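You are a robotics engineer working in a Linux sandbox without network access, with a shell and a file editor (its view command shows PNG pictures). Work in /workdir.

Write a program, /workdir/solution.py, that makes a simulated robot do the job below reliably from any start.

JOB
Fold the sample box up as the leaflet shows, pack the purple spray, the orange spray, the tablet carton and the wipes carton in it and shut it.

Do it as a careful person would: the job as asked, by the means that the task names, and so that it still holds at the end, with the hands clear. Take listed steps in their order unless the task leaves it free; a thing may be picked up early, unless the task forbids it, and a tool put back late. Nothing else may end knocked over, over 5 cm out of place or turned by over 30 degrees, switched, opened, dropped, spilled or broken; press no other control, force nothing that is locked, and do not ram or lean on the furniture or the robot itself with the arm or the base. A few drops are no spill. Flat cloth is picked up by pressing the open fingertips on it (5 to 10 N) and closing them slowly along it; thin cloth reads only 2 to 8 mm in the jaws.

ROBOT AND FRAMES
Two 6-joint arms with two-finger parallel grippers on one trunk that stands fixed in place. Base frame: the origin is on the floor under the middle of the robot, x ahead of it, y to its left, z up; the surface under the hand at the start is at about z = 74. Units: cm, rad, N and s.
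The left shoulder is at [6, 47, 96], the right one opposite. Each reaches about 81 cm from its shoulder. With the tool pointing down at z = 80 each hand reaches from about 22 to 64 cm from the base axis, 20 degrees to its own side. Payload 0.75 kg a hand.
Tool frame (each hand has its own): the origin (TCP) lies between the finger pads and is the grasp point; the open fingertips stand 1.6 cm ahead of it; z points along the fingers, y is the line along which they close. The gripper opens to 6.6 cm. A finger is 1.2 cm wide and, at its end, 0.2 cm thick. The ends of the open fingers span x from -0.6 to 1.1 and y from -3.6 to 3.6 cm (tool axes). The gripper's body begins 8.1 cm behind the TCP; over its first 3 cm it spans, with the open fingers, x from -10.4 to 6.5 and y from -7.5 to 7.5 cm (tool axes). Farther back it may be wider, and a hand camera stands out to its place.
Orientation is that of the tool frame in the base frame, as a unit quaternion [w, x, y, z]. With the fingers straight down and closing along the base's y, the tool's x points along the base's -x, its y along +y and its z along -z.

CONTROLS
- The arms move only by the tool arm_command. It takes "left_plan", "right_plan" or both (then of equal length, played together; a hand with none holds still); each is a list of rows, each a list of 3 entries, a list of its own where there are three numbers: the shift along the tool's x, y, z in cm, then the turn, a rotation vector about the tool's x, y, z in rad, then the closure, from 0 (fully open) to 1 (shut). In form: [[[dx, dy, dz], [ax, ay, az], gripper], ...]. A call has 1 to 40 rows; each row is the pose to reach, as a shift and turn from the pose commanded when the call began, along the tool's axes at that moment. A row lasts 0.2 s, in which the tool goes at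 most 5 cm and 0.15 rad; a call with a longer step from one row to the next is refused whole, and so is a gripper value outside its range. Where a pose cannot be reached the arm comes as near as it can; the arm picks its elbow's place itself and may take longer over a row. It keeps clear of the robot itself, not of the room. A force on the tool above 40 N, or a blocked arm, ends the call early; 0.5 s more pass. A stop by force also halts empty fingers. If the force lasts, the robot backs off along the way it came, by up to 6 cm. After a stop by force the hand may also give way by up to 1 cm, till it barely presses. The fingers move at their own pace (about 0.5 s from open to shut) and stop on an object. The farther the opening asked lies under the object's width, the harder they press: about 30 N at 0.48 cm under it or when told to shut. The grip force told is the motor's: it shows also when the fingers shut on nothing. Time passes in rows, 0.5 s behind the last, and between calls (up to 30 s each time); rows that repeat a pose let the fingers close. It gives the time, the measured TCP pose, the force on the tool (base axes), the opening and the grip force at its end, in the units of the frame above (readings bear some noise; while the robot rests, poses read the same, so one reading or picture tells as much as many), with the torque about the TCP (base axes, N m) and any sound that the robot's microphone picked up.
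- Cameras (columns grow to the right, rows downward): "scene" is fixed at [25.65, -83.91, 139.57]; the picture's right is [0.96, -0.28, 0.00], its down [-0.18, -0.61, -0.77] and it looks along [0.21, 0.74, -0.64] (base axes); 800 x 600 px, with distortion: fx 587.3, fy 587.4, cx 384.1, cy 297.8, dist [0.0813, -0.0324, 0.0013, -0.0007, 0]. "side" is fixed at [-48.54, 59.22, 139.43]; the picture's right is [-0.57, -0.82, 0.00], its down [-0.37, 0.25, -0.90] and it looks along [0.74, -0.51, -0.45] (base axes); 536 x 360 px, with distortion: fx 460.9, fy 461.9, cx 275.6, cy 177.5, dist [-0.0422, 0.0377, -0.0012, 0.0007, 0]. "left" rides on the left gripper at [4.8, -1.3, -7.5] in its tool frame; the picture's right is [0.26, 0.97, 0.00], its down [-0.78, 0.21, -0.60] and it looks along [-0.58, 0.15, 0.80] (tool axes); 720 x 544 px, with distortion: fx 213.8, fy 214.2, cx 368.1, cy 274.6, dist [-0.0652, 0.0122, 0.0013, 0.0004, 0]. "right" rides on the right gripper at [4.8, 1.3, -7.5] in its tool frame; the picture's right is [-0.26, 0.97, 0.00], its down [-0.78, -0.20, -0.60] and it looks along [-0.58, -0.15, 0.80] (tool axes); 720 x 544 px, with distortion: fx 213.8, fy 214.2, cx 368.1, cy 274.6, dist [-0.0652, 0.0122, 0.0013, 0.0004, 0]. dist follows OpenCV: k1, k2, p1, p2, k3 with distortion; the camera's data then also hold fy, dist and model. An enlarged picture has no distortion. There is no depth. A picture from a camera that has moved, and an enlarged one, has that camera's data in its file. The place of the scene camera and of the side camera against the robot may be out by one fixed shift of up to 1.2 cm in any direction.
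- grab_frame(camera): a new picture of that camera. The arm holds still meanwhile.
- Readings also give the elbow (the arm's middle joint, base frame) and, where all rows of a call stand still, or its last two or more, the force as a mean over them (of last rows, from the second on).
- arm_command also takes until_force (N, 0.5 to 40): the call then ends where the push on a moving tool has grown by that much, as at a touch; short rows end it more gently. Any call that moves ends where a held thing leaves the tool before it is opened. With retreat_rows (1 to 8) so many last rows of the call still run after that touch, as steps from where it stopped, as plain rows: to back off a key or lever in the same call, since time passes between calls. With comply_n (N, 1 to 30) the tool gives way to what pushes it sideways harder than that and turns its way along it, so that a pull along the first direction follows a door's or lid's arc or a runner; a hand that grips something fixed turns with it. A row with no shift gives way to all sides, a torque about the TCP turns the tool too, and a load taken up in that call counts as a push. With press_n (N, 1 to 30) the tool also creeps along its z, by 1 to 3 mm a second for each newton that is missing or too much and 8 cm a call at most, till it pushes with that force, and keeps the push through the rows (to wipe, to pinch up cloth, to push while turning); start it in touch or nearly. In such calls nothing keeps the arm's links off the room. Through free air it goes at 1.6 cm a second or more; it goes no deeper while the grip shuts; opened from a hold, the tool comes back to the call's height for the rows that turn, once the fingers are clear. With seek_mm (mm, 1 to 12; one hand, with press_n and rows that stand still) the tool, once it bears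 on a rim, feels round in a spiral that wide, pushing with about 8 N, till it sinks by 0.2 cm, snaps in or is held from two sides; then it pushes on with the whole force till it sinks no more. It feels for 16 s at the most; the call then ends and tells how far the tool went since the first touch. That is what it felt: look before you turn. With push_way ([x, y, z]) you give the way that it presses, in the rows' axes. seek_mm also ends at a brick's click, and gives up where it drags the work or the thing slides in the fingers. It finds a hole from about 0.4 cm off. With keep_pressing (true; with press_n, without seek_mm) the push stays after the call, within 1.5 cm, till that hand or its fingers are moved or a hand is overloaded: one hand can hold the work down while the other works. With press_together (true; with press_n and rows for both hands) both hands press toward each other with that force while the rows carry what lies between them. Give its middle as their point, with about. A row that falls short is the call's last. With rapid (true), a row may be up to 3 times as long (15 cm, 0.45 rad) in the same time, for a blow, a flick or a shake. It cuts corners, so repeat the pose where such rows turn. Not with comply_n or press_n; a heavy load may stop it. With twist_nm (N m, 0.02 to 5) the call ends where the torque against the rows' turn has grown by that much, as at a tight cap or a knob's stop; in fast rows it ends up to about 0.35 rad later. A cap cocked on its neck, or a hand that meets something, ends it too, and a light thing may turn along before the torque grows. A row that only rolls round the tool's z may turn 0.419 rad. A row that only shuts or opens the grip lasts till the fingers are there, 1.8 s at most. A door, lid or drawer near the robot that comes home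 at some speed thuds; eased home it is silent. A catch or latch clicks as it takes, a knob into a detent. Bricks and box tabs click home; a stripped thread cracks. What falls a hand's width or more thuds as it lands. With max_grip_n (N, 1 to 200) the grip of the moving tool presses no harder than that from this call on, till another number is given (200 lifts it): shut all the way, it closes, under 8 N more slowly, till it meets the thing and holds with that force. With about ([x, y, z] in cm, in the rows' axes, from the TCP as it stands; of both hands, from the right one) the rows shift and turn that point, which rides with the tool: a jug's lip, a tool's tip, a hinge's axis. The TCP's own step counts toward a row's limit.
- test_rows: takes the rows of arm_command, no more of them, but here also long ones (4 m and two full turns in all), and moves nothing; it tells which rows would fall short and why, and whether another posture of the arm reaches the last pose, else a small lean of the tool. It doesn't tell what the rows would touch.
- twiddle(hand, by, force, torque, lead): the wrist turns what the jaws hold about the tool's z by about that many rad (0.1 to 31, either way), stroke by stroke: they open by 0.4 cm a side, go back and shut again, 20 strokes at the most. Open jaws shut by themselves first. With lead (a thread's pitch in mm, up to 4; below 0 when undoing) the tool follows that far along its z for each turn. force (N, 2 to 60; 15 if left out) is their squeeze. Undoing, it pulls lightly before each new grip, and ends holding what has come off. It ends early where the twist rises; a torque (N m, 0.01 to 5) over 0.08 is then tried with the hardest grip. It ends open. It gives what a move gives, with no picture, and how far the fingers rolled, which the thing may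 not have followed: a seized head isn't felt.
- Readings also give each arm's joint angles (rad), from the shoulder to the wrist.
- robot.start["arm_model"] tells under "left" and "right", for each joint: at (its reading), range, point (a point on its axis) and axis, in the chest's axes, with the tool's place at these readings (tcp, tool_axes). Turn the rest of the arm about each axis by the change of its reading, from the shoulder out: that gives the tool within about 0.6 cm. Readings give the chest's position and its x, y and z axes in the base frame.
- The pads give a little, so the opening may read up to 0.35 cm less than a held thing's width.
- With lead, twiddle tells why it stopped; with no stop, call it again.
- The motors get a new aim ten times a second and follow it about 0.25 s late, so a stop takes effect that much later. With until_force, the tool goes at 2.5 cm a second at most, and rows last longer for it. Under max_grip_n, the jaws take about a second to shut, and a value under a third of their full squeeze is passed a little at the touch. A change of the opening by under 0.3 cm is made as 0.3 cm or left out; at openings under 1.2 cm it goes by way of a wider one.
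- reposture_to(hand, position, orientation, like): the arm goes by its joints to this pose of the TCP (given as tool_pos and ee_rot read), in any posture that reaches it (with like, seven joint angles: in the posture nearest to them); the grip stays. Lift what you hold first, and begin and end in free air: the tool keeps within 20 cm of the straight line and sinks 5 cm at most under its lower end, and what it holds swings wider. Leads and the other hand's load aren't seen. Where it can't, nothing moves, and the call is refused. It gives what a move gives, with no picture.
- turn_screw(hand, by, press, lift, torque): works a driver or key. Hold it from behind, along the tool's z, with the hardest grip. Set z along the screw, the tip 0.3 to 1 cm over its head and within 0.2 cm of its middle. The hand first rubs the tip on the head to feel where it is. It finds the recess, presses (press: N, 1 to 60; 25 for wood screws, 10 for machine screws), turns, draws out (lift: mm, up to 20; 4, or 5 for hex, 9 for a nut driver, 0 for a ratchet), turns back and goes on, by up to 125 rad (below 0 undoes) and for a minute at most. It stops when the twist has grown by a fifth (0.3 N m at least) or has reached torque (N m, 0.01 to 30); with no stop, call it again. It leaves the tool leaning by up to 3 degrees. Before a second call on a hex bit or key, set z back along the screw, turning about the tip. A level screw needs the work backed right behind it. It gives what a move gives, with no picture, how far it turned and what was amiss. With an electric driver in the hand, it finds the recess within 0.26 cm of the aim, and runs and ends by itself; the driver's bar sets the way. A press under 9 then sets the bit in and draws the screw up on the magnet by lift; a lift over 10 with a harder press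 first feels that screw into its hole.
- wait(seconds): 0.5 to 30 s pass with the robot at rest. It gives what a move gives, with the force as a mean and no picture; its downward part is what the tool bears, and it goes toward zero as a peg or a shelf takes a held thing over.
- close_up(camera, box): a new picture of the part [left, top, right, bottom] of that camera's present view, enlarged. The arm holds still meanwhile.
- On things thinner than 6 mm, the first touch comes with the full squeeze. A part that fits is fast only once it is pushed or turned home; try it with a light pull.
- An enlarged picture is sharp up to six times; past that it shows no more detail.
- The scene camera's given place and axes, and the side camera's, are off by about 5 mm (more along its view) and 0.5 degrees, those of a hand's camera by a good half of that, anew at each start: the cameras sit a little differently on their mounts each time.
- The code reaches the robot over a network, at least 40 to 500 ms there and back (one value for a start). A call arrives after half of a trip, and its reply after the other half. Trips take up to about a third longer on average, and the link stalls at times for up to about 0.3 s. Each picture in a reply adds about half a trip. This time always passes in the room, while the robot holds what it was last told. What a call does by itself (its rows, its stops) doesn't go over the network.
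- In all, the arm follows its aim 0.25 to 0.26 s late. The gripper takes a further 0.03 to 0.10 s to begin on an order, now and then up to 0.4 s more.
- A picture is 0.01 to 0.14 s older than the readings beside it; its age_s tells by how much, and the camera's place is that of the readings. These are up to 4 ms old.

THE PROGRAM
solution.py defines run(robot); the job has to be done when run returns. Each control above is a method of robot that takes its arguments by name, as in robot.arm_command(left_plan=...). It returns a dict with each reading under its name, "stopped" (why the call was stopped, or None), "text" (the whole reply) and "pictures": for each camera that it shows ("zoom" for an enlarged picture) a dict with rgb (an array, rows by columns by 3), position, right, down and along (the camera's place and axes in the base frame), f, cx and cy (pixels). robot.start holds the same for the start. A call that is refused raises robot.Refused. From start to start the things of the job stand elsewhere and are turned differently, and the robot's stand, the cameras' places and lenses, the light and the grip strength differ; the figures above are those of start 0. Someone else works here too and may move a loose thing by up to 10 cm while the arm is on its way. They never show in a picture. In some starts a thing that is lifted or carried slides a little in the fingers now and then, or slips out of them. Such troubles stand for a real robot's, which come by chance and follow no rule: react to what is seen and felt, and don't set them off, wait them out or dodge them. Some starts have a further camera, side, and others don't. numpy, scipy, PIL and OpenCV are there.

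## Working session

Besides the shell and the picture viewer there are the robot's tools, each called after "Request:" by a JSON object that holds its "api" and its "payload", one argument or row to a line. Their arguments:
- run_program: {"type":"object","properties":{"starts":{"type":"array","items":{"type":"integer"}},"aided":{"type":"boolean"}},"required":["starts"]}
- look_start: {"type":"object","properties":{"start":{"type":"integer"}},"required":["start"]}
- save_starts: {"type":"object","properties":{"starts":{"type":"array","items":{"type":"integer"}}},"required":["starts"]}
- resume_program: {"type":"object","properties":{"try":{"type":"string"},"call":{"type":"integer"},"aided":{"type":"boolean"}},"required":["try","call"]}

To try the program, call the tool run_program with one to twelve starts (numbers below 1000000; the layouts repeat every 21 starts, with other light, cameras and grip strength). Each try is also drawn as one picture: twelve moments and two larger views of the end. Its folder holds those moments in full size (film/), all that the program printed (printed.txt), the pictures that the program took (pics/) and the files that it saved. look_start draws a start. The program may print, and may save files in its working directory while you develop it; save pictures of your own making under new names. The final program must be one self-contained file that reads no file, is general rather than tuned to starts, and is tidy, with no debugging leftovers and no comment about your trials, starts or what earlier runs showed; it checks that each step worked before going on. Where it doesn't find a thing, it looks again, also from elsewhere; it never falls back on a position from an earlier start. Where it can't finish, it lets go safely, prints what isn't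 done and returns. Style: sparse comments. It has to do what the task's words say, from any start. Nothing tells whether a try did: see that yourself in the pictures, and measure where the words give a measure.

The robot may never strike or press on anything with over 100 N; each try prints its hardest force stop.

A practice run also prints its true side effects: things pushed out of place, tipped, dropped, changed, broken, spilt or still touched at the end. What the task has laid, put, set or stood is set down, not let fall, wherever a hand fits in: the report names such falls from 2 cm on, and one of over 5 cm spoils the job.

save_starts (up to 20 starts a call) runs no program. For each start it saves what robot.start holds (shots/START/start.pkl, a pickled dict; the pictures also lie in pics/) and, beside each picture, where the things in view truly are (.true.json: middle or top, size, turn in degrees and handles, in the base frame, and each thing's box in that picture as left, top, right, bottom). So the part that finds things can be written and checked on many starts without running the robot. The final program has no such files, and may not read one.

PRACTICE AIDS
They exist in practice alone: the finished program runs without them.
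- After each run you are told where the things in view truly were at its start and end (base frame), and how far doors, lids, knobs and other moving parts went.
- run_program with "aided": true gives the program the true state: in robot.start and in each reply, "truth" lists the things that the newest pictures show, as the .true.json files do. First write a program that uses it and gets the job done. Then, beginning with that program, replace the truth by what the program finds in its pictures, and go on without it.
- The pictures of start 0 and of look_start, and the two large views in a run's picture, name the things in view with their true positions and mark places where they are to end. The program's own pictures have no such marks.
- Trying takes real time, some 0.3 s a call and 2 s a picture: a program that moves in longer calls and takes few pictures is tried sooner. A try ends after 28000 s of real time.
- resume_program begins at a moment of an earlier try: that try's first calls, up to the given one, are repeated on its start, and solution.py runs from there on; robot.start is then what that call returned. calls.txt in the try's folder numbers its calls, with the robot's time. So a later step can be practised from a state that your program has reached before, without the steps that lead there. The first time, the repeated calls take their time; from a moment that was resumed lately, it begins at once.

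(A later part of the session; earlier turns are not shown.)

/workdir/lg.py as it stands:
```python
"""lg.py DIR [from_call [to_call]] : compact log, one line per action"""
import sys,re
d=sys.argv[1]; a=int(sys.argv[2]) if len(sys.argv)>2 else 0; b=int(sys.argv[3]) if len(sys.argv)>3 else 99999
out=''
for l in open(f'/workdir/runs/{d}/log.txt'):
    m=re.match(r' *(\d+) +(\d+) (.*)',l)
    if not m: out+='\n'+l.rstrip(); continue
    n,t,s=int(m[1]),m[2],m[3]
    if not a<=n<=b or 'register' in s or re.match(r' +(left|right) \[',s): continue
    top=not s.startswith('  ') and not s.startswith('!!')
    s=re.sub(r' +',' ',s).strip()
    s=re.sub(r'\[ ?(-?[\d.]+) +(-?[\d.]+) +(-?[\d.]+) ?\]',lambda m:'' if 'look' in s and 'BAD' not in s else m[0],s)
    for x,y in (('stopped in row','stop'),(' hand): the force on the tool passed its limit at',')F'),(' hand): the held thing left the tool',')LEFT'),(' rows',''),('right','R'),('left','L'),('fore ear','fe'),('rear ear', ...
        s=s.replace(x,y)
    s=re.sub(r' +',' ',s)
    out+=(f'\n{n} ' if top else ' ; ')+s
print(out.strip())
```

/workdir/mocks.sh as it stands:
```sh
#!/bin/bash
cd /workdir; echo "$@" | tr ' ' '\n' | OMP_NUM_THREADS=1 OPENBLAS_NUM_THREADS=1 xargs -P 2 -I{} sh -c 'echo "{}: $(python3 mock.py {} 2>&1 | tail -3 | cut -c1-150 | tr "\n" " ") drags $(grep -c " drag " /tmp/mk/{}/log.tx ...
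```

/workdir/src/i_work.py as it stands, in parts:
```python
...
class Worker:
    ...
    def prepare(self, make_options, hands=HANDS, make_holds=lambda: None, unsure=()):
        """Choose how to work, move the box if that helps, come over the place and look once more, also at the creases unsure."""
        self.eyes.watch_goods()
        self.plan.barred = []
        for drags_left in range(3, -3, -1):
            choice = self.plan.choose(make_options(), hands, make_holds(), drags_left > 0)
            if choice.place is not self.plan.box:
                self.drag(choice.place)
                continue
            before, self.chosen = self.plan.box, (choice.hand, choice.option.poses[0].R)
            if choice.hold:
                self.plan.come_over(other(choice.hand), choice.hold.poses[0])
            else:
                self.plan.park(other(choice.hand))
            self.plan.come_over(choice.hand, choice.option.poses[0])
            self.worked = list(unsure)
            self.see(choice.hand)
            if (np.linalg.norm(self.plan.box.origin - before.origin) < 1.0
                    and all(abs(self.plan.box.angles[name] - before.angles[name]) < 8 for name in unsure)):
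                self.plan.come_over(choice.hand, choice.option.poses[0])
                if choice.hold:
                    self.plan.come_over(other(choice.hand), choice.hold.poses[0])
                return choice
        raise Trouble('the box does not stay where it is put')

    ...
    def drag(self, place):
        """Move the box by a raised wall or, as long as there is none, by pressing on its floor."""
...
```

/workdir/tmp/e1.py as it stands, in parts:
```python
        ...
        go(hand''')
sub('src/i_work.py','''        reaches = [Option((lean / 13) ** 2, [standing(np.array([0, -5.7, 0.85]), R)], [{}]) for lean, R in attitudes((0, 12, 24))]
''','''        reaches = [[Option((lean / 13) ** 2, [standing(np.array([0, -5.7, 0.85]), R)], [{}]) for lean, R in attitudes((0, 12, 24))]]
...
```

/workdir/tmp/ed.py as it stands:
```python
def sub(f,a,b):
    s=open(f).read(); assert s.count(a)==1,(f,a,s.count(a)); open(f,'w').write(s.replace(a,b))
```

```bash
cd /workdir && python3 lg.py 113_start87 780 1230 | cut -c1-330; echo; python3 lg.py 113_start91 1360 1420 | cut -c1-600; grep -h -B2 -A3 'not between' runs/113_start88/log.txt runs/113_start87/log.txt runs/112_start77/log.txt | cut -c1-160
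```

```text
783 straighten R s- ; eased (41.0,-13.3,-1) s+90 s-92 w+0 w-0 ; lk2 (41.0,-13.3,-1) s-92 fe-92 re-93 ; lk2 (31.2,-13.0,23) s+89
810 drag R to (30.5,-13.1,24) (31.2,-13.0,23) s+89 s-92
823 prise L + 2.5 24 ; down (30.9,-13.1,23) f6 rim3 i2 s+89 s-92 ; !! stop 15 (L)F 40 N,of 17 ; lk2 (31.1,-13.3,23) f1 rim1 i1 s+89 s-92
860 prise L + 2.5 34 ; down (30.7,-13.3,23) f6 rim3 i2 s+89 s-92 ; !! stop 15 (L)F 40 N,of 17 ; lk3 (30.8,-13.7,23) f1 rim1 i1 s+88 s-92 ; lk2 (36.6,-13.7,0) s+89
903 drag R to (36.3,-13.7,0) (36.6,-13.7,0) s+89 s-92
916 prise L - -8.0 12 ; down (36.3,-13.8,0) f4 rim2 i2 s+89 s-90 ; up (36.3,-13.8,0) f59 rim8 i6 s+89 s-90 fe+93 fe-91 ; lk2 {'i': -4} (36.3,-13.8,0) f28 rim1 i1 s+89 s-90 ; lk1 {'i': -4} (36.3,-13.8,0) ; lk2 {'i': -4} (34.4,-10.5,33) s+90
960 drag R to (33.7,-10.7,36) (34.4,-10.5,33) s+90 s-90 ; lk1 {'i': -4} (34.4,-10.5,33) ; lk2 {'i': -4} (33.5,-11.2,29) s-88
977 drag R to (32.0,-10.5,33) (33.5,-11.2,29) s+90 s-88 ; lk1 {'i': -4} (33.5,-11.2,29) ; lk2 (33.9,-10.7,30) s+90
994 drag R to (33.0,-11.1,36) (33.9,-10.7,30) s+90 s-88 ; !! no hand can get there ; lk2 (34.1,-10.5,32) s+90
1020 drag R to (33.4,-10.7,36) (34.1,-10.5,32) s+90 s-88 ; lk2 (33.6,-11.2,29) s+91
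1035 drag R to (31.6,-10.4,32) (33.6,-11.2,29) s+91 s-88 ; lk2 (33.9,-10.7,30) s+90
1050 drag R to (33.1,-11.0,36) (33.9,-10.7,30) s+90 s-88 ; !! no hand can get there ; lk2 (34.3,-10.9,33) s-89
1074 drag R to (33.4,-10.6,36) (34.3,-10.9,33) s+90 s-89 ; lk2 (33.8,-11.6,30) s+91
1091 drag R to (31.8,-10.8,33) (33.8,-11.6,30) s+91 s-89 ; lk2 (41.8,-11.7,0) s+89
1106 drag R to (41.4,-11.4,0) (41.8,-11.7,0) s+89 s-89
1121 roll L -42 ; m-0.11 [-0.3 0.02] ; op 0.26 0N (42.0,-11.8,-1) f58 rim12 i11 ; op 4.71 0N (42.0,-11.8,-1) f91 rim14 i11 ; op 5.95 0N (42.0,-11.8,-1) f91 rim48 i12 ; op 4.71 1N (42.0,-11.8,-1) f90 rim98 i16 ; op 4.16 3N (42.0,-11.8,-1) f90 rim97 i60 ; op 2.83 4N (42.0,-11.7,-1) f89 rim97 i62 ; op 1.82 18N (42.0,-11.6,-1) f89 r
1172 S R w+ (0,-12,-1) p55 k27 dip -3.0 ; m-0.06 [-0.24 -0.3 ] ; op 3.59(5.73) 0N (41.2,-11.6,-2) w+11 ; lk3 (40.9,-11.6,-3) w+11
1196 S R w+ (0,-12,-1) p71 k29 dip -3.0 ; m-0.11 [ 0.02 -0.13] ; op 4.76(4.70) 4N (40.9,-11.6,-3) w+70 ; lk3 (40.9,-11.6,-3) w+35
1220 S R w+ (0,-12,-1) p153 k26 dip -3.0 ; m-0.11 [-0.09 -0.03] ; op 0.83(1.10) 3N (41.0,-11.7,-3) w+160

; gripped 4.64 5.0N [0.31 0.1 ] err -0.4,0.3,-0 true 54.0,17.4,75.0,-116 tilt 0 ; lk2 {'fe+': -8,'fe-': -8} (32.1,1.3,12)
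1371 put [3.71 3.51 0.3 ] 90 cost 0.0 op 4.64 err -0.1,0.3,0 true 35.0,5.1,82.0,-78 tilt 10 ; !! stop 3 (L)LEFT,of 3 ; lk2 {'fe+': -9,'fe-': -9} (32.1,1.3,12) ; lk2 {'fe+': -8,'fe-': -7} (32.1,1.3,12)
1395 put [3.66 3.46 0.3 ] -90 cost 0.0 op 4.42 err -0.1,0.1,-0 true 35.0,5.3,81.9,102 tilt 1 ; down -0.12 off [-0.09 0.05] [-0.02 -0.29] op 4.44 err -0.4,1.5,-0 true 35.3,3.9,75.3,102 tilt 0 ; check wipes carton True [3.66 2.06 0.3 ] 91 err -0.1,0.1,2 true 35.3,3.9,75.3,102 tilt 0 ; check purple spray True [-0.53 -5.72 0.3 ] -4 err 0.1,0.1,-2 true 32.6,-4.6,75.9,10 tilt 90 ; check orange spray True [ 0.33 -2.75 0.3 ] -179 err -0.1,-0.2,2 true 33.1,-1.2,75.9,191 tilt 90 ; check tablet carton True [-3.78 1.96 0.3 ] 90 err 0.1,0.1,0 true 27.9,2.3,75.4,102 tilt 0 ; check wipes carton True [3.7 2.1
1310 1544 pick left tablet carton (Grip(spin=0, lean=0, along=0, width=4.0), 0) | err -0.3,0.1,-1 true 53.6,25.3,75.1,130 tilt 0
1313 1546   between False | err -0.3,0.1,-1 true 53.6,25.3,75.1,130 tilt 0
1313 1546 !! the tablet carton is not between the fingers
1321 1553    look 2 [ 0.11 -0.08 -0.44] {'rim': -5, 'inner': 5} | (37.5,5.1,-1) 
1322 1553   check tablet carton False [15.59 20.49  0.3 ] -50 | err -0.3,0.0,-1 true 53.6,25.3,75.1,130 tilt 0
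1333 1567 pick left tablet carton (Grip(spin=180, lean=0, along=0, width=4.0), 0) | err -0.2,-0.0,-1 true 53.6,25.3,75.1,130 tilt 0
--
1375 1610 pick left wipes carton (Grip(spin=270, lean=-34, along=1.2, width=6.0), 10) | err -0.4,0.2,1 true 66.6,21.7,75.0,-146 tilt 0
1378 1613   between True | err 0.5,-0.1,-83 true 66.5,21.7,75.0,-146 tilt 0
1378 1613 !! the wipes carton is not between the fingers
1388 1619    look 4 [ 0.08 -0.02 -0.62] {'rim': -6, 'inner': 5} | (37.6,5.0,-1) 
1389 1619   check wipes carton False [28.34 17.25  0.3 ] 37 | err -0.3,0.1,1 true 66.4,21.7,75.0,-145 tilt 0
1398 1631 pick left wipes carton (Grip(spin=180, lean=24, along=0, width=4.5), 20) | err -0.3,-0.0,-0 true 66.4,21.7,75.0,-145 tilt 0
--
1657 2450 pick left tablet carton (Grip(spin=180, lean=-42, along=0, width=4.0), 0) | err -0.8,0.4,1 true 57.1,3.6,75.1,113 tilt 0
1660 2453   between False | err -0.8,0.4,1 true 57.1,3.6,75.1,113 tilt 0
1660 2453 !! the tablet carton is not between the fingers
1669 2462    look 3 [ 0.02 -0.03  0.54] {'rim': -4} | (31.2,-3.2,0) 
1670 2462   check tablet carton False [25.73  6.72  0.3 ] 114 | err -0.8,0.2,1 true 57.1,3.6,75.1,113 tilt 0
1679 2475 pick left tablet carton (Grip(spin=180, lean=-34, along=-1.2, width=4.0), 10) | err -0.8,0.4,2 true 57.1,3.6,75.1,113 tilt 0
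--
1435 1552 pick left tablet carton (Grip(spin=180, lean=0, along=0, width=4.0), 10) | err -0.1,-0.1,0 true 51.3,12.2,75.1,44 tilt 0
1438 1555   between True | err 0.1,0.1,-1 true 50.9,4.7,75.1,43 tilt 0
1438 1555 !! the tablet carton is not between the fingers
1445 1560    look 1 [ 0.23 -0.03 -0.24] {'rim': -6, 'inner': 5} | (31.9,-2.4,-12) 
1446 1560   check tablet carton False [17.08 10.74  0.3 ] 54 | err -0.1,-0.0,-1 true 50.9,4.7,75.1,43 tilt 0
1455 1569 pick left tablet carton (Grip(spin=270, lean=-24, along=0, width=6.0), 0) | err -0.3,-0.0,0 true 50.9,4.7,75.1,43 tilt 0
```

```bash
cd /workdir && python3 - <<'P'
import sys; sys.path.insert(0,'tmp')
from ed import sub
sub('src/i_work.py', """            if choice.place is not self.plan.box:
                self.drag(choice.place)
                continue
""", """            if choice.place is not self.plan.box:
                self.drag(choice.place)
                self.plan.barred += [choice.place] * (drags_left < 3)
                continue
""")
P
./b.sh; ./mocks.sh 3 6 10 19
```

```text
3: the box is folded, packed and shut mock ok 1536.9999999999982 605  drags 8 puts 4 !! 1
6: the box is folded, packed and shut mock ok 1672.5999999999985 640  drags 10 puts 4 !! 1
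10: the box is folded, packed and shut mock ok 1588.1999999999982 614  drags 8 puts 4 !! 1
19: the box is folded, packed and shut mock ok 1663.7999999999988 646  drags 10 puts 4 !! 1
```

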